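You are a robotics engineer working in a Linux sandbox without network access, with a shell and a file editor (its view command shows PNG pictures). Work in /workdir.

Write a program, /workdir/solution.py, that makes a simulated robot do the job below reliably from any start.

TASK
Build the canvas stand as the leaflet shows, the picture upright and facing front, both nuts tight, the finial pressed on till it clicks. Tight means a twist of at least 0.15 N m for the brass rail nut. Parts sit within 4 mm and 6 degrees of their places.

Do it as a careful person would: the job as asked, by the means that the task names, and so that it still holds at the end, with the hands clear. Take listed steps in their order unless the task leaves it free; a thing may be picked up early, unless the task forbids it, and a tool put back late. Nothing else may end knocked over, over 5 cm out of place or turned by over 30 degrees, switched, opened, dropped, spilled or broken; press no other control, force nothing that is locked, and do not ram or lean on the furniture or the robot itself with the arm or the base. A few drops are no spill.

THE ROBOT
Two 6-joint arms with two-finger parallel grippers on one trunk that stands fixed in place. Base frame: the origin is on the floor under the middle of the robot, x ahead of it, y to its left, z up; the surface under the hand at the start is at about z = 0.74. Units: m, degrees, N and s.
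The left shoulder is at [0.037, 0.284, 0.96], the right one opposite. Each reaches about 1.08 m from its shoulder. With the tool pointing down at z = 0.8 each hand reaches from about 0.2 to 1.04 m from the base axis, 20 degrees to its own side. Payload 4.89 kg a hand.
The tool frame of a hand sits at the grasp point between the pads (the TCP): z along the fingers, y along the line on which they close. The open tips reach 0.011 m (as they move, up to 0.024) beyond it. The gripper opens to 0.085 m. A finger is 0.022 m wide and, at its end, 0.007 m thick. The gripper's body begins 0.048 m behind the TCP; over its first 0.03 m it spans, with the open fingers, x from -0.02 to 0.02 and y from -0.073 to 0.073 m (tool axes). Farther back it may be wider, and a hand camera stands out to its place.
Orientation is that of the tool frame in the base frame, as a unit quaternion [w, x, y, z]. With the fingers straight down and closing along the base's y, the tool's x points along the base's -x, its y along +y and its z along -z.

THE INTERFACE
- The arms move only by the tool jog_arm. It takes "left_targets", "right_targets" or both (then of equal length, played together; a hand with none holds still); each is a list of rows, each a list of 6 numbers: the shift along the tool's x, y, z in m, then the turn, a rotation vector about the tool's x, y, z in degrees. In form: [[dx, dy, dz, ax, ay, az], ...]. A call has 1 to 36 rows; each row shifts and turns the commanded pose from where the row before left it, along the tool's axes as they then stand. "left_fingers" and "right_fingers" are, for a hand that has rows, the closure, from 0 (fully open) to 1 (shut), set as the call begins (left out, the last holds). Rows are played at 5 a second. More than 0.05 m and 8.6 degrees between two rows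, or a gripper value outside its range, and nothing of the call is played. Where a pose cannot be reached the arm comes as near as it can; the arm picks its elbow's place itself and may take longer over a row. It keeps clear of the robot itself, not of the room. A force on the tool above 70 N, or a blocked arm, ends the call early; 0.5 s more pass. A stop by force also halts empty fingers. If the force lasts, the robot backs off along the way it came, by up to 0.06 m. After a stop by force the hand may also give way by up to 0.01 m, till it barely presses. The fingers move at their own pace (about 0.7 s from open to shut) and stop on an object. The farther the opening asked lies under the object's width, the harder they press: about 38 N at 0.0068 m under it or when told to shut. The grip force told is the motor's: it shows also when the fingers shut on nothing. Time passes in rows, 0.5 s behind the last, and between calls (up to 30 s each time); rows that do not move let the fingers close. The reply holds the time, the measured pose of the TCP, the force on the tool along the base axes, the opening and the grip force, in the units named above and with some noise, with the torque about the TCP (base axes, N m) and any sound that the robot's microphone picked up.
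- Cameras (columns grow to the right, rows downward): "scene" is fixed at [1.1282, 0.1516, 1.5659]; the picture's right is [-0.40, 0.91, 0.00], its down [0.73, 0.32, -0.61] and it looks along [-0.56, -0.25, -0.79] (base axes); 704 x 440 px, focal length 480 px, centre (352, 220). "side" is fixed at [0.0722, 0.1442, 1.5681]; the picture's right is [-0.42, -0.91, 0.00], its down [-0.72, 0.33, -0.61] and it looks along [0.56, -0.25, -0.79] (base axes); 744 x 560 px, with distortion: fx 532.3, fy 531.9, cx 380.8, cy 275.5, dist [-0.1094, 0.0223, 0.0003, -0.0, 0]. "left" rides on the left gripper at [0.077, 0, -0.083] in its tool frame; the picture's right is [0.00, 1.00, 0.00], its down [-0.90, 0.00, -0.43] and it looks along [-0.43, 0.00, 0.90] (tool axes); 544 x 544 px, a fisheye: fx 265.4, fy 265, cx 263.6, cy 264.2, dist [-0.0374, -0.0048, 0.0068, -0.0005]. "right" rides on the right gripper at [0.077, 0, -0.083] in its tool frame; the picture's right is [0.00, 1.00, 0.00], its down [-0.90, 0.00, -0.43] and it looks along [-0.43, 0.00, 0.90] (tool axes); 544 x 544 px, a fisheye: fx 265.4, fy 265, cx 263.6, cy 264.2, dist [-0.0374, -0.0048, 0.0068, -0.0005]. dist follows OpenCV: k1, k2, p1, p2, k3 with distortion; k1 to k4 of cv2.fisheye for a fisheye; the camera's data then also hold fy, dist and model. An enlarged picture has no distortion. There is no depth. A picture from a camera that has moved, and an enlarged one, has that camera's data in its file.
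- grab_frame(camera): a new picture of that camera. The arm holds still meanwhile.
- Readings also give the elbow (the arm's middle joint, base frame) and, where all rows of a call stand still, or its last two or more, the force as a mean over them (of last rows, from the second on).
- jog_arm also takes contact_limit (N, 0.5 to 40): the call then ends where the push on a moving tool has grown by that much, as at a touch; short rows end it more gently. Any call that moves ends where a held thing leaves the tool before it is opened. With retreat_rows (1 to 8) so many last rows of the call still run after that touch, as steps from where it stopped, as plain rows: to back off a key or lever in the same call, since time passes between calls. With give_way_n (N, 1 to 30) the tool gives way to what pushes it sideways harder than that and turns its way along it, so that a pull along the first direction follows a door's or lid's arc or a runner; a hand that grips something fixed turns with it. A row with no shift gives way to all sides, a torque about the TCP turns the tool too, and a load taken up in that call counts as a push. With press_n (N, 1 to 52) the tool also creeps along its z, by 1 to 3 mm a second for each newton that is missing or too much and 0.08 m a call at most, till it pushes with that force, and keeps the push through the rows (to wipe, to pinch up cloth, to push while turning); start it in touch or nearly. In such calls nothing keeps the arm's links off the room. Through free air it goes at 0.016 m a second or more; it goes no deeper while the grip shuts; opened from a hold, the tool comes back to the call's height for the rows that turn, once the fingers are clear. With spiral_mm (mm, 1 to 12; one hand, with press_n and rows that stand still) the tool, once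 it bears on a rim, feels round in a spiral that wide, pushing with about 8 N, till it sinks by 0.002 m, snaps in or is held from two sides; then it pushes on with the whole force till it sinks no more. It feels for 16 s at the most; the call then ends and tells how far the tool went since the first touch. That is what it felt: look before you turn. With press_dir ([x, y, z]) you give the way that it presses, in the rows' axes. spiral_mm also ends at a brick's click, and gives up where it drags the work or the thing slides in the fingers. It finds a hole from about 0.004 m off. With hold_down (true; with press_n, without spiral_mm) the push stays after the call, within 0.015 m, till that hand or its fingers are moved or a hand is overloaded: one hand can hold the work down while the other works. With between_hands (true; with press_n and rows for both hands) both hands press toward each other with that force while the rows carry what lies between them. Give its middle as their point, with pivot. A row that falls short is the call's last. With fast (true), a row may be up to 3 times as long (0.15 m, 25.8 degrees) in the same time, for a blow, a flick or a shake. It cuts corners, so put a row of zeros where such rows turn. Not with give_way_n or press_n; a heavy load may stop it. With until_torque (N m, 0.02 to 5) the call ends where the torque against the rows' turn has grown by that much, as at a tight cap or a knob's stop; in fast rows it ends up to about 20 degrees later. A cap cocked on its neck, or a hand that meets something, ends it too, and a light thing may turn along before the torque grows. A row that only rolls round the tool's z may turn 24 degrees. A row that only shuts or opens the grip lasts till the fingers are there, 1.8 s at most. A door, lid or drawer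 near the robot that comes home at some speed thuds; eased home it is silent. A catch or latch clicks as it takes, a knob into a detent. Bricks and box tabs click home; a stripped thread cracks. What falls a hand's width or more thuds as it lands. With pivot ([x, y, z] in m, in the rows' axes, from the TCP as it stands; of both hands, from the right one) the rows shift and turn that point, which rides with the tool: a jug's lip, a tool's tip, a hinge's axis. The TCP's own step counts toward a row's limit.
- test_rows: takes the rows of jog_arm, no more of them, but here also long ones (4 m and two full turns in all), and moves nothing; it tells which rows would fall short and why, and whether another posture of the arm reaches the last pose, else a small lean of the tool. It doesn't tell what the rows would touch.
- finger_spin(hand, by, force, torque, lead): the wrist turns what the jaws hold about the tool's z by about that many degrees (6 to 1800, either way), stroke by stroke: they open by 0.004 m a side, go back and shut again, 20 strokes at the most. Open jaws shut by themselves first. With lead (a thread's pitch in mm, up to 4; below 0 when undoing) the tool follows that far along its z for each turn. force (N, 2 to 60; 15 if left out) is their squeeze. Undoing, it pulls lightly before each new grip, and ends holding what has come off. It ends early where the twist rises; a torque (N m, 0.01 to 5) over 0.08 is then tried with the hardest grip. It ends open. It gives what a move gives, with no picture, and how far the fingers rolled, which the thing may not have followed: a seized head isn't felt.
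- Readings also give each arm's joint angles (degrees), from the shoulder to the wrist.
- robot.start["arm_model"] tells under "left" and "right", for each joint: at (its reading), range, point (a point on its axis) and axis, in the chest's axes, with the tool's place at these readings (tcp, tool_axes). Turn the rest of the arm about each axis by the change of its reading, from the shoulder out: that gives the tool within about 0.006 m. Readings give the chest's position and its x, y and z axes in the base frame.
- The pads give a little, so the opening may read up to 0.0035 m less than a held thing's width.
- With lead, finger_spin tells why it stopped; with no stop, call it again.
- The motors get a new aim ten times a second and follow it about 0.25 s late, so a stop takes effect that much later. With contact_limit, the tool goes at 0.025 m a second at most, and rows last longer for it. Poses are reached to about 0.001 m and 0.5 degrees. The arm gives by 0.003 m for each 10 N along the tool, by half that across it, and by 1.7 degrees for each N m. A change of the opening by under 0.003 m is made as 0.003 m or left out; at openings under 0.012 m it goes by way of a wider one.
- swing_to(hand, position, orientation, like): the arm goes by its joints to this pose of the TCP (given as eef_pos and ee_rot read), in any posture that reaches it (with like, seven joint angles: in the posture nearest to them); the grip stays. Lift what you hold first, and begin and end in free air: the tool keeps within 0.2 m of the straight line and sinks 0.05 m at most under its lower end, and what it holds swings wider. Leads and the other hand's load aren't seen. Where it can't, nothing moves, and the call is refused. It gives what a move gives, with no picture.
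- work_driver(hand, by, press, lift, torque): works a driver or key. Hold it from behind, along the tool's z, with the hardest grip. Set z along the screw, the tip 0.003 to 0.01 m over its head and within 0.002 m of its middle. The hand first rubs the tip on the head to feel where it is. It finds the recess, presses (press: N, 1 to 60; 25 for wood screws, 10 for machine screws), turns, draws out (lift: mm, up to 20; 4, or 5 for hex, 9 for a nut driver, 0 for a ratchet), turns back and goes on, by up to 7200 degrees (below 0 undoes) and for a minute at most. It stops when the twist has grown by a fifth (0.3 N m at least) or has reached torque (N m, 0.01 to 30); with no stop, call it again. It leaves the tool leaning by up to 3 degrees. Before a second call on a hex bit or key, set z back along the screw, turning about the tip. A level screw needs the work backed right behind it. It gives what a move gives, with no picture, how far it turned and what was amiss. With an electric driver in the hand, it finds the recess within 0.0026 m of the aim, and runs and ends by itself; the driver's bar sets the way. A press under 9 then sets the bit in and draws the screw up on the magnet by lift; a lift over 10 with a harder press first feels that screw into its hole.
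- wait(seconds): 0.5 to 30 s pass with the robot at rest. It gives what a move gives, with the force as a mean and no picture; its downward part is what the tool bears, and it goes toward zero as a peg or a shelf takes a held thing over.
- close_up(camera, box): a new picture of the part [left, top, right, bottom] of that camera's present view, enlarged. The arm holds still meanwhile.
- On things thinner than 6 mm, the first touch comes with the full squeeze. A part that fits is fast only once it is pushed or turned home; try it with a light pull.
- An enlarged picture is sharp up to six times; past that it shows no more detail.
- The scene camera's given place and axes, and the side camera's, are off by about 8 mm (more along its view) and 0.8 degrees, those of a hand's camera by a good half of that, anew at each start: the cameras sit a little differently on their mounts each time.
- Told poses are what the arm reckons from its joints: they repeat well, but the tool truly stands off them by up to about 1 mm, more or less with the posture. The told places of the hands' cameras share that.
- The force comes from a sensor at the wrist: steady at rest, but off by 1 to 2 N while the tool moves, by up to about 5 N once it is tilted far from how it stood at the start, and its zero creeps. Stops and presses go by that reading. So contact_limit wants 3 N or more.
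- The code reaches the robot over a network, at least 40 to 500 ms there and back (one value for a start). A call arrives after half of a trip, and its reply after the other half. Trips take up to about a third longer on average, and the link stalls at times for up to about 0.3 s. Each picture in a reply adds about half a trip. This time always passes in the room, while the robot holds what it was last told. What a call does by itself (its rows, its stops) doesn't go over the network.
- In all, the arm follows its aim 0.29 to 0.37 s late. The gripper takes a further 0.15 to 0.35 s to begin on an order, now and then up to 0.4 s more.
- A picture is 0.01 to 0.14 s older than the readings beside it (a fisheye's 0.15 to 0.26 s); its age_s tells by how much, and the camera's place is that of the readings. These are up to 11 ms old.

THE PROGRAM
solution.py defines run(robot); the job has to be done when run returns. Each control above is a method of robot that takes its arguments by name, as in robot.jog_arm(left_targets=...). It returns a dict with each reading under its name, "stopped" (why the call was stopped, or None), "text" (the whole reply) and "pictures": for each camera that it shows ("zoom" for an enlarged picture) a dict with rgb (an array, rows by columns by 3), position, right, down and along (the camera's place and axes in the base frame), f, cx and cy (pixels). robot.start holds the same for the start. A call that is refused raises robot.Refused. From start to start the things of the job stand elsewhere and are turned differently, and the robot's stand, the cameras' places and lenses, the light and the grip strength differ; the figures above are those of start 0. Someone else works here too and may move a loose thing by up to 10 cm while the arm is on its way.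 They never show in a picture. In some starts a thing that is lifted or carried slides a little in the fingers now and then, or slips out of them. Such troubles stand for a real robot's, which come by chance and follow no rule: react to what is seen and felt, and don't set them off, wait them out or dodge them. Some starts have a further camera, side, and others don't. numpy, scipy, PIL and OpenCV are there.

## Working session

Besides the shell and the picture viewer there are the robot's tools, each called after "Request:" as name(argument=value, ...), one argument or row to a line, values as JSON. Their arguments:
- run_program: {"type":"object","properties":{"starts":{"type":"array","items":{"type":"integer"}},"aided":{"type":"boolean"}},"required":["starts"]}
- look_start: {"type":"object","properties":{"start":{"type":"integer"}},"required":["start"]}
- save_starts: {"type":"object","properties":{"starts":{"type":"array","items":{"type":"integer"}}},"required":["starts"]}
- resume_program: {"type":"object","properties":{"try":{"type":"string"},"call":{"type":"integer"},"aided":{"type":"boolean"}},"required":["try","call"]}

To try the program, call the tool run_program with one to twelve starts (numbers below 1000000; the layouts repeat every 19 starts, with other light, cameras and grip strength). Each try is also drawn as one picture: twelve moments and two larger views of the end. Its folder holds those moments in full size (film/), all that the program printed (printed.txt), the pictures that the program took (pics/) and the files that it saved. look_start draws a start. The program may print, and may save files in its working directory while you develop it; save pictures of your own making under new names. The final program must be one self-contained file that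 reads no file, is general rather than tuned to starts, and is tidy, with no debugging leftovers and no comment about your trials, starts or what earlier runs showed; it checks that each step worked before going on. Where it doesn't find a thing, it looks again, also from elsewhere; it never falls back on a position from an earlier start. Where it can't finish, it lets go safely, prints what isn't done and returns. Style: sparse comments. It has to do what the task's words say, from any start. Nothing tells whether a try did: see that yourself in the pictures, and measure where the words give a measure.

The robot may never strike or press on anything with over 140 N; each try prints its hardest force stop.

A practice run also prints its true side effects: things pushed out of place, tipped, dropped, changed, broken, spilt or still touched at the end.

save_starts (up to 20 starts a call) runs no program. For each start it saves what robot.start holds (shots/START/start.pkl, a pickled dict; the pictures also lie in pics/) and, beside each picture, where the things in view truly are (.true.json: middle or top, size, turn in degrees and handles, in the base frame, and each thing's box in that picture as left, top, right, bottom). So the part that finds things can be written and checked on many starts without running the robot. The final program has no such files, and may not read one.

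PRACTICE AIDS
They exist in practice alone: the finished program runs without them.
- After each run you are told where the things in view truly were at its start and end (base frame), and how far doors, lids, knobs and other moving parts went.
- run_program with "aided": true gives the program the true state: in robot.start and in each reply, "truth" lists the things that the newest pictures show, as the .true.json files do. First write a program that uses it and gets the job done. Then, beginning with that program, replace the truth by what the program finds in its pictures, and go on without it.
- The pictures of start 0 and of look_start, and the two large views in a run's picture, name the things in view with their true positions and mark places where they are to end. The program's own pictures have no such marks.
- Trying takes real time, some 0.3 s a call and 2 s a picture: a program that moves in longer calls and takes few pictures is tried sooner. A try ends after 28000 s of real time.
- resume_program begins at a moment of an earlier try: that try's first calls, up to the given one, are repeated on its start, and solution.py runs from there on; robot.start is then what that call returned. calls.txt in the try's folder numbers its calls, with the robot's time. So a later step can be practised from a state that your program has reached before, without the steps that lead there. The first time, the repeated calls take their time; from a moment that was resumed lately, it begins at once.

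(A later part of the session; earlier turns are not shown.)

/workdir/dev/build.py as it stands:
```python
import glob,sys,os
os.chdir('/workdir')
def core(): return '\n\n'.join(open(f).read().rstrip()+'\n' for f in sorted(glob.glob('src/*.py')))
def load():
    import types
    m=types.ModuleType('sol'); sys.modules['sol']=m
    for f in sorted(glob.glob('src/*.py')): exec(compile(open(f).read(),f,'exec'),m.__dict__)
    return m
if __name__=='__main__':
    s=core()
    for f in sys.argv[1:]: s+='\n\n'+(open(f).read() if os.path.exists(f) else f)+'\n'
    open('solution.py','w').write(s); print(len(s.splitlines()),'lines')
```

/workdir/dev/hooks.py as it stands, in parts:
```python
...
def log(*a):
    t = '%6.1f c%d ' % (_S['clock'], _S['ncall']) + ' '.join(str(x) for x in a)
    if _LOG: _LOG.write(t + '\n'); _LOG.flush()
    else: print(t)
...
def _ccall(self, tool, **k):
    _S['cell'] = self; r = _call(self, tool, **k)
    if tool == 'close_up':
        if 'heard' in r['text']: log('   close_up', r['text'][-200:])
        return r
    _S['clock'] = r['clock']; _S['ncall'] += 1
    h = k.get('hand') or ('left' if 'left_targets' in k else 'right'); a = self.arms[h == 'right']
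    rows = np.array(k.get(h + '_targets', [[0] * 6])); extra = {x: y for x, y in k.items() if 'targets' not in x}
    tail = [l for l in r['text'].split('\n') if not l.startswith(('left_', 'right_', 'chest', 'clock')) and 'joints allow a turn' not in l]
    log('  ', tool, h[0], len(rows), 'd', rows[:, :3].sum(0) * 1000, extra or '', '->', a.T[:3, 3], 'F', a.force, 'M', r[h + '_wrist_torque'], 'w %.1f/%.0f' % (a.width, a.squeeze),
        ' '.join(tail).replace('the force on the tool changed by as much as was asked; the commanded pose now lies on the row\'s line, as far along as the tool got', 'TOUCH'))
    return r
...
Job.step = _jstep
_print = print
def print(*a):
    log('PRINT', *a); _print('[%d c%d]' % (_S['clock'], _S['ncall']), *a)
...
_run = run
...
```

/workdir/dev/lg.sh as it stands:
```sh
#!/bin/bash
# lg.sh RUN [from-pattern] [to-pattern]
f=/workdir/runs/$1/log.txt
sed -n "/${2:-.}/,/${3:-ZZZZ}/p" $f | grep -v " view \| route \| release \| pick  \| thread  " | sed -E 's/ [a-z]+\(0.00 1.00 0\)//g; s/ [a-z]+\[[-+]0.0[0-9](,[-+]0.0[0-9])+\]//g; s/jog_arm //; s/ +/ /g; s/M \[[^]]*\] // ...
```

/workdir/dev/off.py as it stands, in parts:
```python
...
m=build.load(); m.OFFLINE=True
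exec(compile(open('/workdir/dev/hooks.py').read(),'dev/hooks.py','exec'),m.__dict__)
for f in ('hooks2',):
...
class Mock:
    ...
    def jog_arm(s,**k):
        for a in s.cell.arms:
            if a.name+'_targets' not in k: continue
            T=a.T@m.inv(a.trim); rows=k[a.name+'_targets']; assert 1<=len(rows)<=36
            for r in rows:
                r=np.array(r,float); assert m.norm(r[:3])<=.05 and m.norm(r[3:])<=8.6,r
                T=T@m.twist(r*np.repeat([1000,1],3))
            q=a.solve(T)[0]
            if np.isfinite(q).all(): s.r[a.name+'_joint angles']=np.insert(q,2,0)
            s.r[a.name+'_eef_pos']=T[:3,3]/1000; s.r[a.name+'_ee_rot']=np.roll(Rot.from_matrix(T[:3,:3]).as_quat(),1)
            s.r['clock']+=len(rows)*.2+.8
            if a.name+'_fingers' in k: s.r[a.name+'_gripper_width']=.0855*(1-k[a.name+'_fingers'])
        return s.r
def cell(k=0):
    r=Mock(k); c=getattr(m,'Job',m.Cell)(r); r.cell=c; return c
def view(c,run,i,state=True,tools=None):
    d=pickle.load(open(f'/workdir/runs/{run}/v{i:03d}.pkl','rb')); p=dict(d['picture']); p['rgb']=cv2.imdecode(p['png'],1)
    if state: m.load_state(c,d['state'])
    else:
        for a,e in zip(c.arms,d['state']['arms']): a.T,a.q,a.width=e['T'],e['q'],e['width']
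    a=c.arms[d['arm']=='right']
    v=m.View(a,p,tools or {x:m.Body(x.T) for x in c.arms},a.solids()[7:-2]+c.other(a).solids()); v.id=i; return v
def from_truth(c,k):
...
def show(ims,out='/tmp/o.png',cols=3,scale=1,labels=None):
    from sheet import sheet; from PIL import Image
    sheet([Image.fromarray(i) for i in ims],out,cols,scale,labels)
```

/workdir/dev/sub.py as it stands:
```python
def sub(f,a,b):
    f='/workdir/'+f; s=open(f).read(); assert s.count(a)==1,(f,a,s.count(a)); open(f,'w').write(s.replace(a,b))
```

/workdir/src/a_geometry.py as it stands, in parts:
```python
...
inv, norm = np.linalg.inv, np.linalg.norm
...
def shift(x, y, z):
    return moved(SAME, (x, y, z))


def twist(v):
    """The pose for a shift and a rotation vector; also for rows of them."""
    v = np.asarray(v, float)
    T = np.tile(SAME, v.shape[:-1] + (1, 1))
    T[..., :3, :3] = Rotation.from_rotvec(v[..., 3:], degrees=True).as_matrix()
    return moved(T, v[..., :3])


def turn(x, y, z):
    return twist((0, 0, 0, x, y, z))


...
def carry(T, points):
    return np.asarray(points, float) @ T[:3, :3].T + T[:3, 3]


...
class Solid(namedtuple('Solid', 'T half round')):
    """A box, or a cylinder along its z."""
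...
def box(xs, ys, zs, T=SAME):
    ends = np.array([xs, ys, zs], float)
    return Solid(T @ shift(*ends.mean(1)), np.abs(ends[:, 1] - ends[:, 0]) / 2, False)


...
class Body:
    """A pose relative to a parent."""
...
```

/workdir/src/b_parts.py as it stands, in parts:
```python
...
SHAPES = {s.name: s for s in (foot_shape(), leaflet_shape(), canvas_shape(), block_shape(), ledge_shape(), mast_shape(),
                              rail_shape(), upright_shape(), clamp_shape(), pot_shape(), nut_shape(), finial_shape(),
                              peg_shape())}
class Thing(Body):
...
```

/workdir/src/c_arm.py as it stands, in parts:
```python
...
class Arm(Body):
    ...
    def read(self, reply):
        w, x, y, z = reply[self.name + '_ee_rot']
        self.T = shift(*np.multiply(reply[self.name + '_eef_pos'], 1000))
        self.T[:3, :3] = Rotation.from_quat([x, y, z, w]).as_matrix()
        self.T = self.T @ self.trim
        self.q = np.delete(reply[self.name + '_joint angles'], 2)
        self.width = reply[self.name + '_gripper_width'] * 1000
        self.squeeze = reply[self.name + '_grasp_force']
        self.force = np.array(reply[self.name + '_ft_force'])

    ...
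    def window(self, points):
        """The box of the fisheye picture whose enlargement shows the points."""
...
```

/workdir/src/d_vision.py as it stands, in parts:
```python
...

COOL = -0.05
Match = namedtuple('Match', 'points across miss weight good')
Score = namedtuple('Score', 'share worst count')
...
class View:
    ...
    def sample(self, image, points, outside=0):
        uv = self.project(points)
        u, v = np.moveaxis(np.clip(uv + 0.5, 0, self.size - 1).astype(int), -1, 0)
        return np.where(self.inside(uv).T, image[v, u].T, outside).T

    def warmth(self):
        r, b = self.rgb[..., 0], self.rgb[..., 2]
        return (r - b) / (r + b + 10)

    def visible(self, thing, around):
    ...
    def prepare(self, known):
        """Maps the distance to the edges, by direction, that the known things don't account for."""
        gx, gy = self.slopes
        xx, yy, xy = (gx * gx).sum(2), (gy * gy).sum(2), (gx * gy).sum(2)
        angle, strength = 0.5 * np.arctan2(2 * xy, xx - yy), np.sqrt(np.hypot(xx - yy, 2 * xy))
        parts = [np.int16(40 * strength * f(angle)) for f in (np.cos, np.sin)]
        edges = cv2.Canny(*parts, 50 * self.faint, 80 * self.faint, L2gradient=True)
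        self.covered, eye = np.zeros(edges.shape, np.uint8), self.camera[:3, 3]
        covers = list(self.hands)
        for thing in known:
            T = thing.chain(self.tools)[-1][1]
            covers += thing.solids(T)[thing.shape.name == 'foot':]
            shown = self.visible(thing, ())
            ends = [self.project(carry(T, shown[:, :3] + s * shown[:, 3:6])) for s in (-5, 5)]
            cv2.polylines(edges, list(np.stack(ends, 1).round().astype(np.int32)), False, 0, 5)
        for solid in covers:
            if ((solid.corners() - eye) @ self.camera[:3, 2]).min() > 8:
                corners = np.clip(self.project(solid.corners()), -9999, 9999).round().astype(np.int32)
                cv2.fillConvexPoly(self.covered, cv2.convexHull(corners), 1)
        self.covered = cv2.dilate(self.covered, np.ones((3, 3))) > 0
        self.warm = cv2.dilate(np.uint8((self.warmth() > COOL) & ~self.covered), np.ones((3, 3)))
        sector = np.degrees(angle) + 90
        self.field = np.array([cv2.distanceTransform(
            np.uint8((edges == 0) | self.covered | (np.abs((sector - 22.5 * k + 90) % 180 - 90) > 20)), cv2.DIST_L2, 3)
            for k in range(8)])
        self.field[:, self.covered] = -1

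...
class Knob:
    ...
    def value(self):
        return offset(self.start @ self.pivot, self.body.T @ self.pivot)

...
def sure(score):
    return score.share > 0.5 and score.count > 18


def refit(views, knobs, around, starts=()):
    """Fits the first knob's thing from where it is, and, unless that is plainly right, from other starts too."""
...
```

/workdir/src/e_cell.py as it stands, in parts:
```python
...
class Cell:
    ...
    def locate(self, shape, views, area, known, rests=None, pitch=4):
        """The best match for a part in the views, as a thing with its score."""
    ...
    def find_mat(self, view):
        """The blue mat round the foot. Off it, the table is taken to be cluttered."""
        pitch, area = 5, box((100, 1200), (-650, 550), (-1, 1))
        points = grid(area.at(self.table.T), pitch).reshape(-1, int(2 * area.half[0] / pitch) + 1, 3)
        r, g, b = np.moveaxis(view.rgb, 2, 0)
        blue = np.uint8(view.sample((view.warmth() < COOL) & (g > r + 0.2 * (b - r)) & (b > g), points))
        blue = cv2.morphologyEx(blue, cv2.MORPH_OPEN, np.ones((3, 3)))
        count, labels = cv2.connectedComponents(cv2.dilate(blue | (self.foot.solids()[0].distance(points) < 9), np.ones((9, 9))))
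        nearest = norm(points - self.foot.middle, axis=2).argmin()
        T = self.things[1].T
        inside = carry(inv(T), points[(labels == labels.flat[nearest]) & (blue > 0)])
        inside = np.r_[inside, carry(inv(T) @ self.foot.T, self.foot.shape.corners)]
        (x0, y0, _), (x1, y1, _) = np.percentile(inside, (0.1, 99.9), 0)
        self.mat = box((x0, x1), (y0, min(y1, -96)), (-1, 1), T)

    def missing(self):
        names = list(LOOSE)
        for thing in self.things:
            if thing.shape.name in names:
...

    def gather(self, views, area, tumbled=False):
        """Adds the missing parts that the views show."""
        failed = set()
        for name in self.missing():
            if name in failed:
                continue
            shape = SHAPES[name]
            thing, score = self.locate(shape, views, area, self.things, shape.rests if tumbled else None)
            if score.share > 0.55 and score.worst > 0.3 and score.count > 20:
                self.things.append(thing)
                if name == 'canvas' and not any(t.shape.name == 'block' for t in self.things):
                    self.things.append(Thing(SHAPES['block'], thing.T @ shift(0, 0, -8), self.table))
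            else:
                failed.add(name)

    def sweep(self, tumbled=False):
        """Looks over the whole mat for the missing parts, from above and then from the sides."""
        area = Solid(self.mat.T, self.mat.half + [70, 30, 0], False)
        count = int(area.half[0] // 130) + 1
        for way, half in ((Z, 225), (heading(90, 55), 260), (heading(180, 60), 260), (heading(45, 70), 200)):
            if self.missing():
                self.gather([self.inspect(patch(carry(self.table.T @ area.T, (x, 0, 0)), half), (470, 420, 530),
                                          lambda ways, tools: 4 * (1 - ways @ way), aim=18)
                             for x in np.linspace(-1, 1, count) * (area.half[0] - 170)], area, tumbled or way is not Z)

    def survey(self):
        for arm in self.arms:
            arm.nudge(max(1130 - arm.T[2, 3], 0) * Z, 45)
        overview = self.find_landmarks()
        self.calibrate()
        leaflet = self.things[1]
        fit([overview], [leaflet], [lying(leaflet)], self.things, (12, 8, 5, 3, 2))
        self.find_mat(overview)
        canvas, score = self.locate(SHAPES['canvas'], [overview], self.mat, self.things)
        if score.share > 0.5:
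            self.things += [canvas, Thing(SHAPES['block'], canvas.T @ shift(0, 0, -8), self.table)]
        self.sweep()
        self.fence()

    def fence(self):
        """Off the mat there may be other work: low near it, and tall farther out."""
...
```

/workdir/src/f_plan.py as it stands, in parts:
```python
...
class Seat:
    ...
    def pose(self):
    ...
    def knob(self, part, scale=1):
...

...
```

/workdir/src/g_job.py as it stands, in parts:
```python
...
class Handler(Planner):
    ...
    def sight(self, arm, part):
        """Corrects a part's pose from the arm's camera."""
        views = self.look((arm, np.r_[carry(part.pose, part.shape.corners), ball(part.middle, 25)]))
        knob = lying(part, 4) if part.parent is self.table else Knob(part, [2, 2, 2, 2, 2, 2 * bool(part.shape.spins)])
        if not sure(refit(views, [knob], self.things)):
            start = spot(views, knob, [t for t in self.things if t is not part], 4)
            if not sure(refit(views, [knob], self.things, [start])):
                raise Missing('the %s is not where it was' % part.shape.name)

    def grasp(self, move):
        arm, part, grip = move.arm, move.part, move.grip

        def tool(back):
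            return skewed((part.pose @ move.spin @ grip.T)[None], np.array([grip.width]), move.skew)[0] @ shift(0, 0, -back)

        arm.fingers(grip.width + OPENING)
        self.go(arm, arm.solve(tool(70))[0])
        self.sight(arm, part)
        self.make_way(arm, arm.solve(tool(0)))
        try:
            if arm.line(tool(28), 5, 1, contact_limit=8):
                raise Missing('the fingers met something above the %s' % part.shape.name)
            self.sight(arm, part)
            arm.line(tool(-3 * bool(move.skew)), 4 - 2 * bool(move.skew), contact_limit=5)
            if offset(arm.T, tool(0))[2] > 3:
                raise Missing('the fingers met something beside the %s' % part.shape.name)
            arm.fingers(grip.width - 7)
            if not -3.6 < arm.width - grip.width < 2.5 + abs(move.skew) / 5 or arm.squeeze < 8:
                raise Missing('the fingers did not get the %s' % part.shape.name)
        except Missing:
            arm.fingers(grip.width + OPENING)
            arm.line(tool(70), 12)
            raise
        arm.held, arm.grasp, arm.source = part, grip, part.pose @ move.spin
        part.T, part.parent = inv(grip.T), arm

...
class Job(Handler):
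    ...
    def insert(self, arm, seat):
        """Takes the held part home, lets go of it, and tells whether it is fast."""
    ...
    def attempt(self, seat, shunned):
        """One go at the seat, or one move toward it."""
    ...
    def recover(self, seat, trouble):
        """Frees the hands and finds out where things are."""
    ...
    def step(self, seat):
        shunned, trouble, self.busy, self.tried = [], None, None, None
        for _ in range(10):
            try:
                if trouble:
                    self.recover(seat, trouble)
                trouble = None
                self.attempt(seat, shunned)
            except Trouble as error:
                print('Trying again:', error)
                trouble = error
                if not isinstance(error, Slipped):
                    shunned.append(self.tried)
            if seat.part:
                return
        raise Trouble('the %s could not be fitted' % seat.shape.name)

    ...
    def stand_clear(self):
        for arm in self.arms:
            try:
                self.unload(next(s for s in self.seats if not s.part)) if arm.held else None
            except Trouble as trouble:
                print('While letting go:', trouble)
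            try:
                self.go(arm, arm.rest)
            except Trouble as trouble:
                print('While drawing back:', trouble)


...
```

View /tmp/o.png

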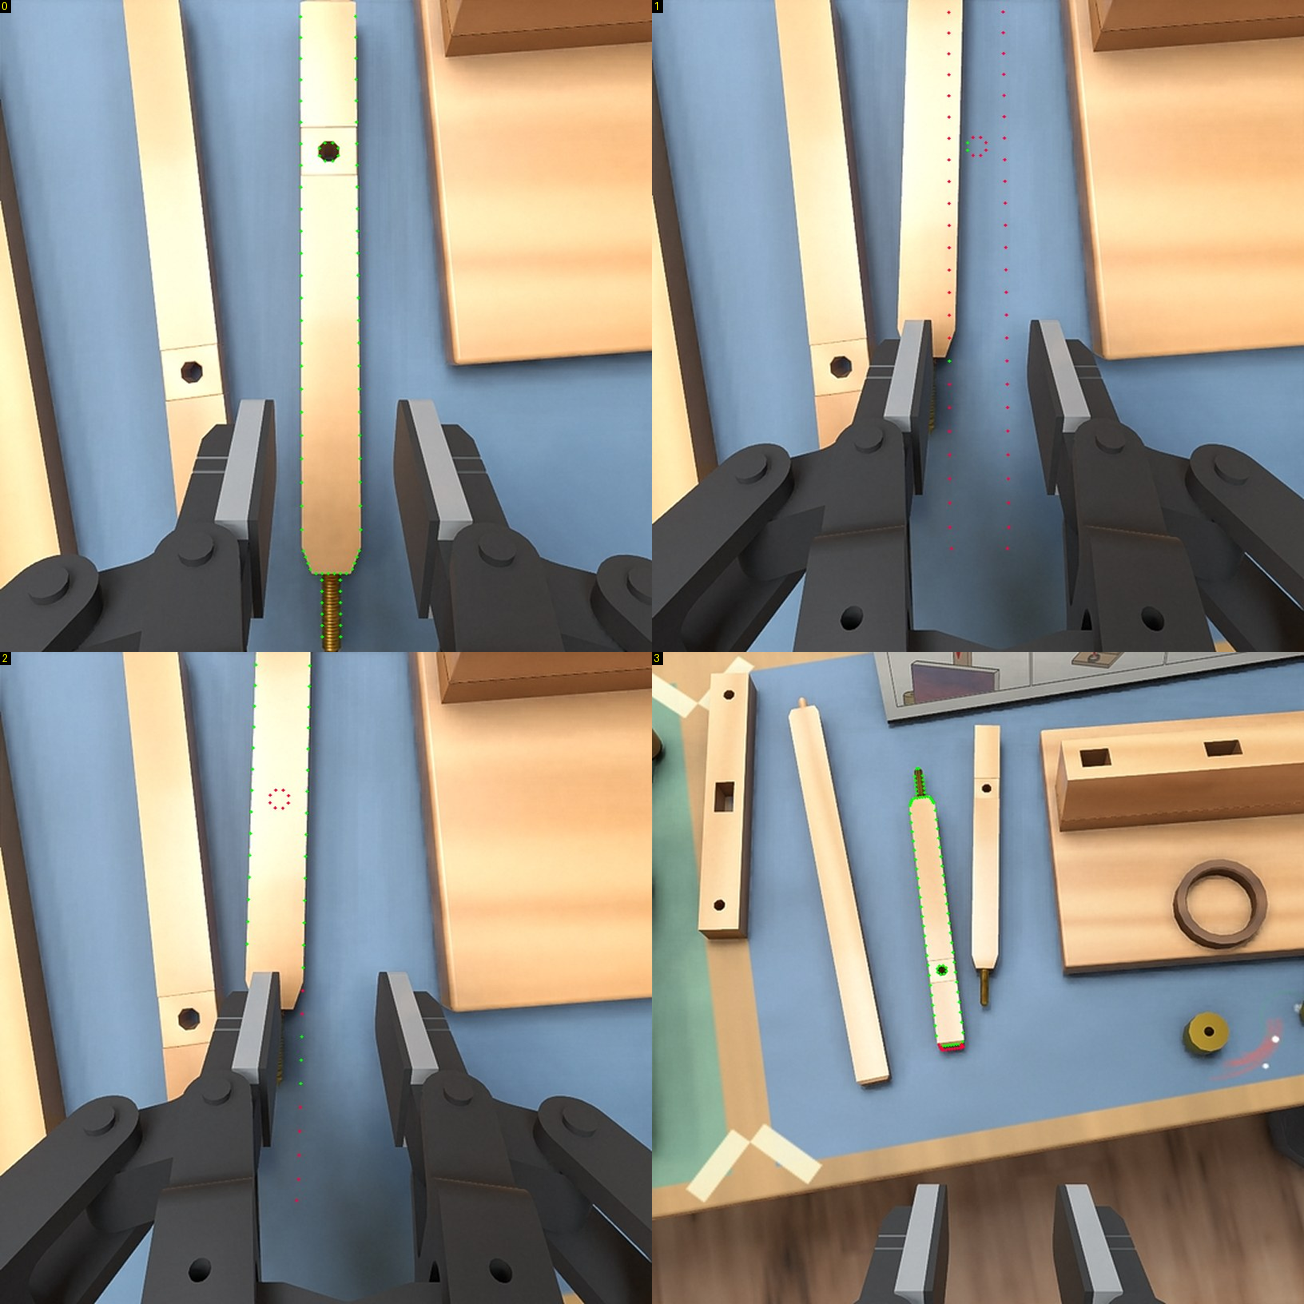

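```bash
cd /workdir; grep -h "locate canvas" runs/0[12]*/log.txt | cut -c1-150 | sed 's/^ *[0-9.]* c[0-9]* //' | sort | uniq | head -50; echo; grep -h "locate" runs/01[1-4]*/log.txt runs/020*/log.txt | grep -v "canvas\|foot\|leaflet" | sed -E 's/.*locate ([a-z]+) \[[^]]*\] \(([0-9.]+) (-?[0-9.]+) ([0-9]+)\).*/\1 \2 \3 \4/' | sort | uniq | awk '{a[$1]=a[$1]" "$2"/"$3} END{for(k in a) print k":"a[k]}'
```

```text
locate canvas [11, 12, 13, 14] (0.23 0.16 42) [ 340.6 -352.2  837.7] [0.0, -1.0, 0.0] [ 0. -0.  1.] 3.3s
locate canvas [11, 12, 13, 14] (0.28 0.00 62) [873.9  85.9 837.7] [1.0, 0.0, 0.0] [0. 0. 1.] 2.5s
locate canvas [11, 12, 13, 14] (0.43 0.13 50) [ 553.  -346.5  838.3] [1.0, 0.0, -0.0] [-0.  0.  1.] 5.3s
locate canvas [11, 12, 13, 14] (0.57 0.19 50) [ 420.9 -282.2  837.7] [0.26, -0.96, 0.0] [-0. -0.  1.] 4.3s
locate canvas [11, 12, 13] (0.46 0.07 47) [188.5 138.5 837.1] [0.0, -1.0, -0.0] [ 0. -0.  1.] 1.3s
locate canvas [12, 13, 14, 15] (0.24 0.10 44) [861.   34.1 836.9] [0.01, -1.0, 0.0] [-0.  0.  1.] 4.5s
locate canvas [12, 13, 14, 15] (0.27 0.18 52) [829.7  11.7 837.7] [-0.01, -1.0, -0.0] [-0. -0.  1.] 4.5s
locate canvas [12, 13, 14, 15] (0.48 0.48 32) [ 835.8 -138.   837.7] [0.07, 1.0, 0.0] [ 0. -0.  1.] 3.9s
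locate canvas [12, 13, 14, 15] (0.88 0.95 58) [ 311.1 -187.4  838. ] [-0.42, -0.91, -0.0] [-0. -0.  1.] 4.2s
locate canvas [12, 13, 14] (0.45 0.26 45) [ 984.9 -204.5  837. ] [0.15, 0.99, -0.0] [-0.  0.  1.] 3.9s
locate canvas [16, 17, 18, 19] (0.24 0.13 59) [409.2  79.2 836.5] [0.01, 1.0, 0.0] [ 0. -0.  1.] 3.3s
locate canvas [1] (0.41 0.17 59) [798.7 -87.3 837. ] [-0.01, -1.0, -0.0] [-0.  0.  1.] 3.2s
locate canvas [1] (0.52 0.13 75) [699.6 -52.3 837. ] [0.05, -1.0, -0.0] [ 0. -0.  1.] 2.7s
locate canvas [1] (0.69 0.66 100) [305.2  -9.2 837.6] [-0.25, -0.97, -0.0] [ 0. -0.  1.] 3.5s
locate canvas [1] (0.70 0.67 104) [ 309.3 -187.   837.5] [-0.42, -0.91, -0.0] [-0. -0.  1.] 2.6s
locate canvas [1] (0.72 0.68 104) [358.8 -77.9 837.5] [-0.2, 0.98, -0.0] [-0.  0.  1.] 3.2s
locate canvas [1] (0.74 0.71 106) [ 314.5 -173.9  838. ] [-0.01, 1.0, 0.0] [0. 0. 1.] 3.0s
locate canvas [1] (0.81 0.78 116) [ 363.3 -257.1  837.5] [-0.01, 1.0, 0.0] [0. 0. 1.] 3.0s
locate canvas [20, 21, 22, 23] (0.33 0.34 24) [252.2  48.  837.1] [-0.03, -1.0, -0.0] [-0.  0.  1.] 3.9s
locate canvas [24, 25, 26, 27] (0.18 0.10 45) [768.6 151.9 837.5] [-1.0, 0.0, -0.0] [-0. -0.  1.] 2.5s

ledge: 0.44/0.30 0.90/0.85 0.90/0.86 0.90/0.86 0.92/0.87 0.93/0.91 0.96/0.93 0.96/0.94 0.97/0.97 0.98/0.98 0.98/0.98
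finial: 0.50/0.49 0.68/0.69 0.71/0.67 0.72/0.77 0.78/0.82 0.79/0.78 0.80/0.93 0.82/0.84 0.88/0.86 0.90/0.95 0.91/0.96 0.93/0.99
nut: 0.29/0.24 0.86/0.86 0.86/0.92 0.88/0.91 0.89/0.92 0.90/0.90 0.90/0.92 0.90/0.94 0.90/0.94 0.91/0.93 0.91/0.93 0.91/0.94 0.91/0.94 0.91/0.95 0.91/0.97 0.92/0.94 0.92/0.94 0.92/0.98 0.92/0.98 0.92/0.99 0.93/0.97
upright: 0.27/0.04 0.33/0.14 0.33/0.24 0.35/0.13 0.35/0.16 0.36/0.04 0.36/0.05 0.36/0.05 0.36/0.15 0.37/0.04 0.37/0.05 0.38/0.05 0.38/0.08 0.39/0.08 0.39/0.16 0.39/0.24 0.40/0.08 0.40/0.16 0.41/0.03 0.41/0.15 0.41/0.15 0.41/0.16 0.41/0.17 0.42/0.13 0.42/0.14 0.43/0.03 0.43/0.10 0.44/0.02 0.44/0.10 0.44/0.13 0.46/0.12 0.46/0.12 0.47/0.15 0.49/0.06 0.50/0.09 0.51/0.14 0.52/0.24 0.52/0.27 0.53/0.20 0.54/0.28 0.55/0.28 0.56/0.11 0.72/0.67 0.74/0.60 0.83/0.71 0.83/0.81 0.84/0.80 0.86/0.62 0.87/0.72 0.87/0.85 0.88/0.85 0.89/0.72 0.89/0.78 0.89/0.89 0.90/0.79 0.90/0.82 0.91/0.80 0.91/0.84 0.91/0.85 0.92/0.81 0.93/0.88 0.95/0.98
rail: 0.79/0.71 0.80/0.60 0.88/0.78 0.90/0.87 0.90/0.93 0.92/0.83 0.92/0.96 0.93/0.87 0.93/0.99 0.94/0.95 0.94/0.99
pot: 0.23/0.20 0.81/0.81 0.81/0.86 0.87/0.88 0.87/0.89 0.89/0.91 0.89/0.93 0.90/0.92 0.91/0.93 0.94/0.96 0.95/0.97
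mast: 0.34/0.33 0.66/0.57 0.79/0.41 0.84/0.69 0.85/0.71 0.89/0.80 0.91/0.87 0.91/0.88 0.92/0.89 0.93/0.89 0.93/0.92
peg: 0.36/0.34 0.43/0.19 0.59/0.53 0.64/0.64 0.65/0.64 0.69/0.68 0.71/0.71 0.72/0.72 0.72/0.75 0.73/0.71 0.75/0.76 0.76/0.76 0.77/0.75 0.77/0.79 0.79/0.73 0.80/0.83 0.81/0.80 0.81/0.82 0.83/0.86 0.84/0.86 0.87/0.89
clamp: 0.34/0.30 0.83/0.63 0.84/0.79 0.89/0.71 0.89/0.73 0.90/0.75 0.91/0.67 0.91/0.83 0.92/0.74 0.95/0.91 0.97/0.99
```

```bash
cd /workdir; W=170 dev/lg.sh 020_start31 | grep "locate\|find_mat" | head -30; python3 - <<'E'
import sys; sys.path.insert(0,'dev')
from off import *
c=cell(0)
ims=[view(c,'020_start31',i).raw for i in (1,12,13,14,15,16)]
show(ims,'/tmp/o.png',3,0.85)
E
```

```text
 5.8 c4 locate foot [0] (0.73 0.63 343) [555.3 -84.7 767.2] [-1.0, -0.05, -0.0] [0. 0. 1.]
 13.5 c6 locate leaflet [1] (0.65 0.53 137) [ 552.2 -294.8 863. ] [-1.0, -0.01, -0.0] [0. 0. 1.]
 76.0 c28 find_mat [540. -38. -0.6] [335.5 159. 1. ]
 76.0 c28 locate canvas [1] (0.52 0.13 75) [699.6 -52.3 837. ] [0.05, -1.0, -0.0] [ 0. -0. 1.]
 103.7 c37 locate ledge [12, 13, 14, 15] (0.93 0.91 424) [354.7 -74.5 750.5] [-0.02, -1.0, -0.0] [ 0. -0. 1.]
 103.7 c37 locate mast [12, 13, 14, 15] (0.91 0.87 163) [800.5 -51.3 745. ] [1.0, 0.05, 0.0] [-0. 1. 0.]
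 103.7 c37 locate rail [12, 13, 14, 15] (0.80 0.60 103) [ 867. -215. 746.1] [0.0, 1.0, -0.0] [-0. 0. 1.]
 103.7 c37 locate upright [12, 13, 14, 15] (0.89 0.89 110) [747. -53.6 745.9] [1.0, -0.01, 0.0] [-0. 1. 0.]
 103.7 c37 locate upright [12, 13, 14, 15] (0.39 0.24 54) [192.9 29.2 745.9] [1.0, -0.0, -0.0] [-0. 1. 0.]
 103.7 c37 locate clamp [12, 13, 14, 15] (0.89 0.71 240) [253.8 2.7 751.1] [-0.99, -0.16, 0.0] [0. 0. 1.]
 103.7 c37 locate pot [12, 13, 14, 15] (0.94 0.96 184) [258.1 90.9 763.8] [1.0, 0.0, -0.0] [-0. -0. 1.]
 103.7 c37 locate nut [12, 13, 14, 15] (0.91 0.93 154) [470.5 75.5 746.4] [1.0, -0.0, -0.0] [-0. -0. 1.]
 103.7 c37 locate nut [12, 13, 14, 15] (0.90 0.92 200) [566.9 64.6 746.6] [1.0, 0.0, -0.0] [-0. -0. 1.]
 103.7 c37 locate finial [12, 13, 14, 15] (0.82 0.84 60) [410.5 82.9 750.1] [1.0, 0.0, -0.0] [-0. -0. 1.]
 103.7 c37 locate peg [12, 13, 14, 15] (0.80 0.83 126) [654.6 41.8 757.5] [1.0, 0.0, 0.0] [-0. -0. 1.]
 103.7 c37 locate peg [12, 13, 14, 15] (0.75 0.76 124) [517.6 86.3 757.5] [1.0, 0.0, -0.0] [-0. -0. 1.]
 153.4 c45 locate upright [16, 17, 18, 19] (0.43 0.10 62) [ 178.2 -229.1 745.9] [-1.0, 0.02, -0.0] [ 0. 1. -0.]
 188.1 c54 locate upright [20, 21, 22, 23] (0.46 0.12 102) [332.9 126.7 745.7] [-0.0, -1.0, 0.0] [0. 1. 0.]
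 216.3 c62 locate upright [24, 25, 26, 27] (0.41 0.15 58) [185.5 -17.4 747.9] [0.0, -0.0, 1.0] [1. 0. 0.]
 241.5 c70 locate upright [28, 29, 30, 31] (0.36 0.15 50) [ 177.8 -157. 745.9] [-1.0, 0.0, -0.0] [ 0. 1. -0.]
 268.6 c78 locate upright [32, 33, 34, 35] (0.33 0.14 47) [177.1 -61.6 747.9] [-0.0, 0.0, 1.0] [ 1. -0. -0.]
 304.0 c87 locate upright [36, 37, 38, 39] (0.51 0.14 53) [173. -26.4 745.8] [-1.0, -0.0, -0.0] [ 0. 1. -0.]
 332.7 c95 locate upright [40, 41, 42, 43] (0.56 0.11 61) [ 206.2 -225.7 747.9] [0.0, -0.0, 1.0] [ 1. 0. -0.]
 365.9 c105 locate upright [45, 46, 47, 48] (0.40 0.08 53) [ 193.9 -144.1 745.9] [1.0, 0.0, 0.0] [-0. 1. 0.]
 399.5 c114 locate upright [49, 50, 51, 52] (0.44 0.13 64) [ 178. -229. 745.9] [-1.0, 0.0, -0.0] [ 0. 1. -0.]
 435.3 c123 locate upright [53, 54, 55, 56] (0.54 0.28 56) [173.1 79.6 745.8] [1.0, 0.0, 0.0] [-0. 1. 0.]
 463.8 c131 locate upright [57, 58, 59, 60] (0.39 0.16 53) [185.8 8. 747.9] [0.0, 0.0, 1.0] [ 1. -0. -0.]
 499.1 c141 locate upright [62, 63, 64, 65] (0.36 0.05 81) [747.7 125.5 745.8] [0.0, 1.0, -0.0] [-0. 1. -0.]
 534.0 c150 locate upright [66, 67, 68, 69] (0.46 0.12 66) [ 178.2 -229.8 745.9] [-1.0, 0.0, -0.0] [ 0. 1. -0.]
 570.5 c159 locate upright [70, 71, 72, 73] (0.52 0.27 54) [172.9 80.1 745.8] [1.0, 0.0, -0.0] [-0. 1. 0.]
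```

View /tmp/o.png

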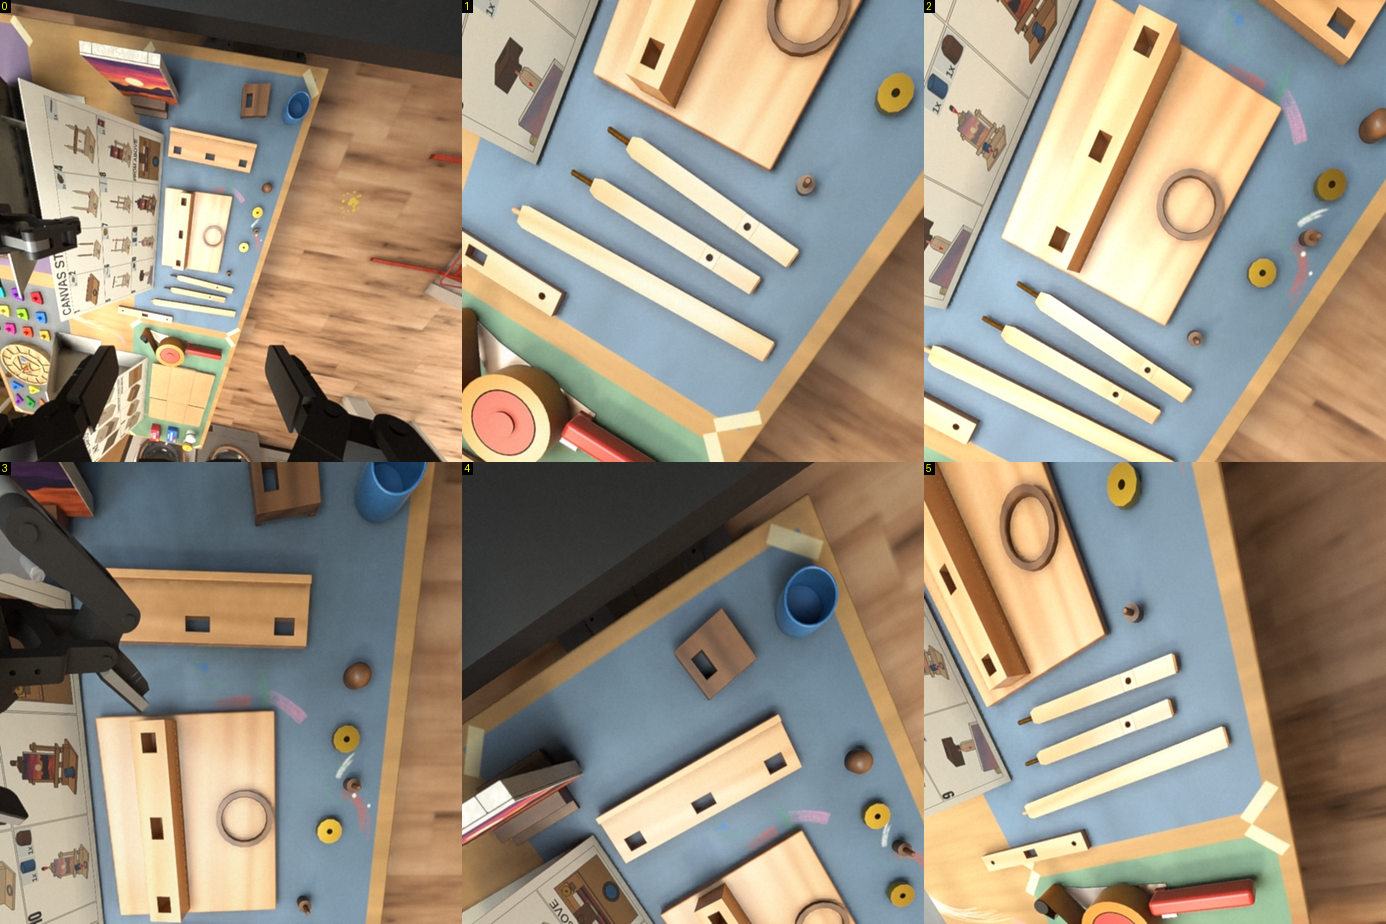

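```bash
cd /workdir; python3 - <<'E'
import sys; sys.path.insert(0,'dev')
from sub import sub
sub('src/d_vision.py','''    def warmth(self):
        r, b = self.rgb[..., 0], self.rgb[..., 2]
        return (r - b) / (r + b + 10)
''','''    def blue(self):
        """Where the picture has the mat's colour."""
        r, g, b = np.moveaxis(self.rgb, 2, 0)
        return (b - r > 0.05 * (r + b + 10)) & (g > r + 0.2 * (b - r)) & (b > g)
''')
sub('src/d_vision.py','COOL = -0.05\n','')
sub('src/d_vision.py','(self.warmth() > COOL) & ~self.covered','~self.blue() & ~self.covered')
sub('src/d_vision.py','''    return score.share > 0.5 and score.count > 18
''','''    return bool(score.share > 0.5 and score.count > 18)


def plain(score):
    """Whether a match is good enough to go by where nothing was expected."""
    return bool(score.share > 0.56 and score.worst > 0.38 and score.count > 20)
''')
sub('src/e_cell.py','''        r, g, b = np.moveaxis(view.rgb, 2, 0)
        blue = np.uint8(view.sample((view.warmth() < COOL) & (g > r + 0.2 * (b - r)) & (b > g), points))
        blue = cv2.morphologyEx(blue, cv2.MORPH_OPEN, np.ones((3, 3)))
''','''        blue = cv2.morphologyEx(np.uint8(view.sample(view.blue(), points)), cv2.MORPH_OPEN, np.ones((3, 3)))
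''')
sub('src/e_cell.py','''    def gather(self, views, area, tumbled=False):
        """Adds the missing parts that the views show."""
        failed = set()
        for name in self.missing():''','''    def gather(self, views, area, tumbled=False, names=None):
        """Adds the missing parts that the views show."""
        failed = set()
        for name in names or self.missing():''')
sub('src/e_cell.py','if score.share > 0.55 and score.worst > 0.3 and score.count > 20:','if plain(score):')
sub('src/e_cell.py','''        area = Solid(self.mat.T, self.mat.half + [70, 30, 0], False)
''','''        area = self.bench()
''')
sub('src/e_cell.py','''    def sweep(self, tumbled=False):''','''    def bench(self):
        return Solid(self.mat.T, self.mat.half + [70, 70, 0], False)

    def sweep(self, tumbled=False):''')
sub('src/e_cell.py','''        canvas, score = self.locate(SHAPES['canvas'], [overview], self.mat, self.things)
        if score.share > 0.5:
            self.things += [canvas, Thing(SHAPES['block'], canvas.T @ shift(0, 0, -8), self.table)]
''','''        self.gather([overview], self.bench(), names=['canvas'])
''')
sub('src/g_job.py','''            if not sure(refit(views, [knob], self.things, [start])):
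''','''            if not plain(refit(views, [knob], self.things, [start])):
''')
E
python3 - <<'E'
import sys; sys.path.insert(0,'/workdir/dev')
from off import *
import glob
m.log=lambda *a:None
# relative extents of the parts
R=[]
for k in range(19):
    if k==15: k=34
    try: c=cell(k); from_truth(c,k)
    except Exception as e: print(k,e); continue
    f=c.foot.T[:3,3]; lf=c.things[1].T[:3,3]
    P=np.array([t.middle-f for t in c.things[2:]])
    print(k,'foot',f[:2].round(),'leaflet',(lf-f)[:2].round(),'x',P[:,0].min().round(),P[:,0].max().round(),'y',P[:,1].min().round(),P[:,1].max().round(), c.things[2+P[:,1].argmin()].shape.name, 'canvas',[(t.middle-f)[:2].round() for t in c.things if t.shape.name=='canvas'])
E
```

```text
0 foot [ 594. -184.] leaflet [   6. -206.] x -295.0 321.0 y -3.0 208.0 canvas canvas [array([-284.,   -3.])]
1 foot [ 653. -158.] leaflet [  -3. -232.] x -328.0 330.0 y -98.0 169.0 canvas canvas [array([-290.,  -98.])]
2 foot [ 542. -127.] leaflet [   8. -214.] x -296.0 334.0 y -122.0 160.0 peg canvas [array([-291., -105.])]
3 foot [589.  21.] leaflet [  11. -212.] x -299.0 344.0 y -30.0 182.0 canvas canvas [array([-285.,  -30.])]
4 foot [ 532. -162.] leaflet [  19. -220.] x -312.0 348.0 y -160.0 165.0 canvas canvas [array([-277., -160.])]
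5 foot [ 556. -176.] leaflet [   2. -209.] x -319.0 307.0 y -115.0 180.0 canvas canvas [array([-285., -115.])]
6 foot [650. -20.] leaflet [   0. -221.] x -299.0 314.0 y -120.0 167.0 canvas canvas [array([-291., -120.])]
7 foot [644. -17.] leaflet [   2. -211.] x -312.0 333.0 y -62.0 160.0 canvas canvas [array([-285.,  -62.])]
8 foot [579. -74.] leaflet [  21. -217.] x -300.0 348.0 y -54.0 197.0 canvas canvas [array([-265.,  -54.])]
9 foot [ 612. -128.] leaflet [ -12. -212.] x -319.0 309.0 y -40.0 182.0 canvas canvas [array([-319.,  -40.])]
10 foot [ 700. -120.] leaflet [  -1. -217.] x -316.0 329.0 y -142.0 180.0 canvas canvas [array([-286., -142.])]
11 foot [ 664. -110.] leaflet [ -14. -231.] x -304.0 322.0 y -64.0 161.0 canvas canvas [array([-304.,  -64.])]
12 foot [556. -85.] leaflet [  -6. -206.] x -301.0 312.0 y -146.0 175.0 canvas canvas [array([-282., -146.])]
13 foot [653.   1.] leaflet [  -3. -242.] x -297.0 309.0 y -84.0 156.0 canvas canvas [array([-297.,  -84.])]
14 foot [629. -12.] leaflet [  21. -229.] x -285.0 350.0 y -98.0 159.0 canvas canvas [array([-256.,  -98.])]
34 foot [ 560. -132.] leaflet [ -10. -209.] x -316.0 326.0 y -84.0 179.0 canvas canvas [array([-311.,  -84.])]
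16 foot [ 626. -125.] leaflet [  24. -216.] x -276.0 350.0 y -157.0 168.0 canvas canvas [array([-257., -157.])]
17 foot [609. -83.] leaflet [  -9. -208.] x -326.0 291.0 y -90.0 186.0 canvas canvas [array([-294.,  -90.])]
18 foot [663. -15.] leaflet [ -13. -226.] x -322.0 315.0 y -92.0 164.0 canvas canvas [array([-297.,  -92.])]
```

```bash
cd /workdir; python3 - <<'E'
import sys; sys.path.insert(0,'dev')
from sub import sub
sub('src/g_job.py','''        shunned, trouble, self.busy, self.tried = [], None, None, None
        for _ in range(10):
            try:
                if trouble:
                    self.recover(seat, trouble)
                trouble = None
                self.attempt(seat, shunned)
            except Trouble as error:
                print('Trying again:', error)
                trouble = error
                if not isinstance(error, Slipped):
                    shunned.append(self.tried)
            if seat.part:
                return
''','''        shunned, reasons, trouble, self.busy, self.tried = [], [], None, None, None
        for _ in range(12):
            try:
                if trouble:
                    self.recover(seat, trouble)
                trouble = None
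                self.attempt(seat, shunned)
            except Trouble as error:
                print('Setback:', error)
                trouble = error
                if not isinstance(error, Slipped):
                    shunned.append(self.tried)
                    reasons.append(str(error))
                    if reasons.count(str(error)) == 4:
                        break
            if seat.part:
                return
''')
sub('src/g_job.py','''    except Trouble as trouble:
        left =''','''    except Exception as trouble:
        left =''')
sub('dev/hooks.py','''_print = print
''','''_build = Job.build
def _jbuild(self):
    try: _build(self)
    except Trouble: raise
    except Exception: log(_tb.format_exc()); _print('EXC', _tb.format_exc()[-300:]); raise
Job.build = _jbuild
_print = print
''')
E
cat > dev/fuzz.py <<'E'
"""control-flow fuzz with stubbed vision"""
import sys; sys.path.insert(0,'/workdir/dev')
from off import *
import random, traceback
k,seed,p=int(sys.argv[1]),int(sys.argv[2]),float(sys.argv[3]); rnd=random.Random(seed)
L=[]; m.log=lambda *a:L.append(' '.join(map(str,a)))
class R(Mock):
    class Refused(Exception): pass
    def jog_arm(s,**kw):
        c=s.cell; s.r['stopped']=None; s.r['text']=''
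        for a in c.arms:
            if a.name+'_targets' not in kw: continue
            rows=kw[a.name+'_targets']
            if 'contact_limit' in kw:
                if a.held and getattr(c,'cur',None):
                    seat=c.cur; T=a.T; n=0
                    for r in rows:
                        T2=T@m.twist(np.array(r)*np.repeat([1000,1],3)); P=(T2@a.held.T)[:3,3]
                        near=m.norm(P-seat.pose[:3,3])<20
                        if near and (seat.pose[:3,3]-P)@seat.inward<-0.5 or (m.carry(T2@a.held.T,a.held.shape.corners)[:,2].min()<739): 
                            s.r['stopped']='touch'
                            if seat.shape.name=='finial' and near and rnd.random()>3*p: s.r['text']='heard: snap'
                            break
                        T=T2; n+=1
                    rows=rows[:n] or [[0]*6]
                if rnd.random()<p: rows=rows[:max(1,len(rows)//2)]; s.r['stopped']='touch'
            kw[a.name+'_targets']=rows
        Mock.jog_arm(s,**kw)
        for a in c.arms:
            if a.name+'_fingers' in kw:
                w=85.5*(1-kw[a.name+'_fingers']); closing=w<a.width-3
                grip=closing and sys._getframe().f_back and any(f.name=='grasp' for f in traceback.extract_stack()) and abs(a.width-w-15)<1.5 and rnd.random()>p
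                s.r[a.name+'_gripper_width']=(w+7*grip)/1000; s.r[a.name+'_grasp_force']=30.*grip
            elif a.held and rnd.random()<p/5: s.r[a.name+'_gripper_width']=0.0
        return s.r
    def wait(s,**k): return s.r
    def finger_spin(s,hand,**k):
        s.r['stopped']='the twist at the wrist rose to the torque asked for' if rnd.random()<.35 else None; return s.r
r=R(k); c=m.Job(r); r.cell=c; from_truth(c,k)
if not any(t.shape.name=='block' for t in c.things):
    cv=[t for t in c.things if t.shape.name=='canvas'][0]; c.things.append(m.Thing(m.SHAPES['block'],cv.T@m.shift(0,0,-8),c.table))
c.mat=m.box((-338,338),(-157,157),(-1,1),m.shift(c.foot.T[0,3],c.foot.T[1,3]+42,0)@m.turn(0,0,180))
c.clutter[0]=m.box((-230,300),(110,350),(0,270),c.things[1].T); c.fence(); c.slack=np.array([.5,.5,.5,.06,.06,.06])
home={id(t):(t.shape,t.T.copy()) for t in c.things}
class V:
    id=0
    def __init__(s,arm,tools): s.arm,s.tools,s.told=arm,tools,arm.T; s.camera=arm.lens.pose
    def visible(s,t,a): return [0]*rnd.choice([0,30,60])
    def prepare(s,k): pass
def look(self,*targets):
    tools={a:m.Body(a.T) for a in self.arms}
    for a,pts in targets: a.window(pts)
    return [V(a,tools) for a,_ in targets]
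m.Cell.look=look
def sc(): return m.Score(np.float64(.3),np.float64(.1),np.int64(10)) if rnd.random()<p else m.Score(np.float64(.8),np.float64(.8),np.int64(90))
def fit(views,things,knobs,around,*a):
    for kn in knobs: kn.value()
    return {t:sc() for t in things}
def refit(views,knobs,around,starts=()):
    kn=knobs[0]; s=sc()
    if m.sure(s) and kn.body.parent is c.foot and rnd.random()>p: kn.body.T=kn.start
    return s
m.fit,m.refit=fit,refit; m.spot=lambda views,knob,known,span=3:knob.body.T; m.picture=lambda v,cv:(rnd.random()<.6,rnd.random()<.5 or True)
def locate(self,shape,views,area,known,rests=None,pitch=4):
    if shape.name=='foot': return m.Thing(shape,self.foot.T,self.table),sc()
    for sh,T in home.values():
        if sh is shape and not any(t.shape is shape and m.norm(t.middle-m.carry(self.table.T@T,shape.middle))<10 for t in known): return m.Thing(shape,T,self.table),sc()
    return None,m.Score(0,0,0)
m.Cell.locate=locate
c.survey=lambda:None
_st=m._step
def step(self,seat): self.cur=seat; t=time.time(); _st(self,seat); print('  done',seat.shape.name,'%.0fs'%(time.time()-t),flush=True)
m.Job.step=step
m.Job=lambda robot:c
m._print=lambda *a:print('  ',*a,flush=True)
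m._run(r)
open('/tmp/fuzz%d.log'%seed,'w').write('\n'.join(L))
E
(timeout 550 python3 dev/fuzz.py 0 1 0 > /tmp/f1.txt 2>&1 &  timeout 550 python3 dev/fuzz.py 3 2 0.1 > /tmp/f2.txt 2>&1; wait); cat /tmp/f1.txt; echo; cat /tmp/f2.txt
```

```text
  done upright 1s
  done upright 7s
  done peg 17s
  done peg 9s
  done ledge 6s
  done rail 1s
  done nut 2s
  done nut 22s
  done mast 8s
   [610 c244] Setback: no picture shows on the canvas
  done canvas 3s
  done clamp 1s
  done pot 4s
  done finial 2s
   [788 c321] The canvas stand is built.

   [10 c5] Setback: the upright is not where it was
  done upright 22s
  done upright 3s
   [121 c50] Setback: the fingers met something above the peg
  done peg 27s
   [248 c99] Setback: the fingers met something above the peg
  done peg 18s
   [373 c150] Setback: the part left the fingers
   [388 c158] Setback: the fingers met something above the ledge
  done ledge 9s
   [463 c189] Setback: the part left the fingers
   [485 c199] Setback: the fingers met something beside the rail
  done rail 6s
  done nut 3s
  done nut 1s
   [669 c285] Setback: the part left the fingers
  done mast 7s
  done canvas 3s
  done clamp 1s
  done pot 2s
  done finial 1s
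   [868 c374] The canvas stand is built.
```

```bash
cd /workdir; python3 dev/build.py dev/hooks.py; (for s in 3 4 5 6; do timeout 900 python3 dev/fuzz.py $((s+2)) $s 0.22 > /tmp/f$s.txt 2>&1; done > /dev/null 2>&1 &)
```

```text
1976 lines
```

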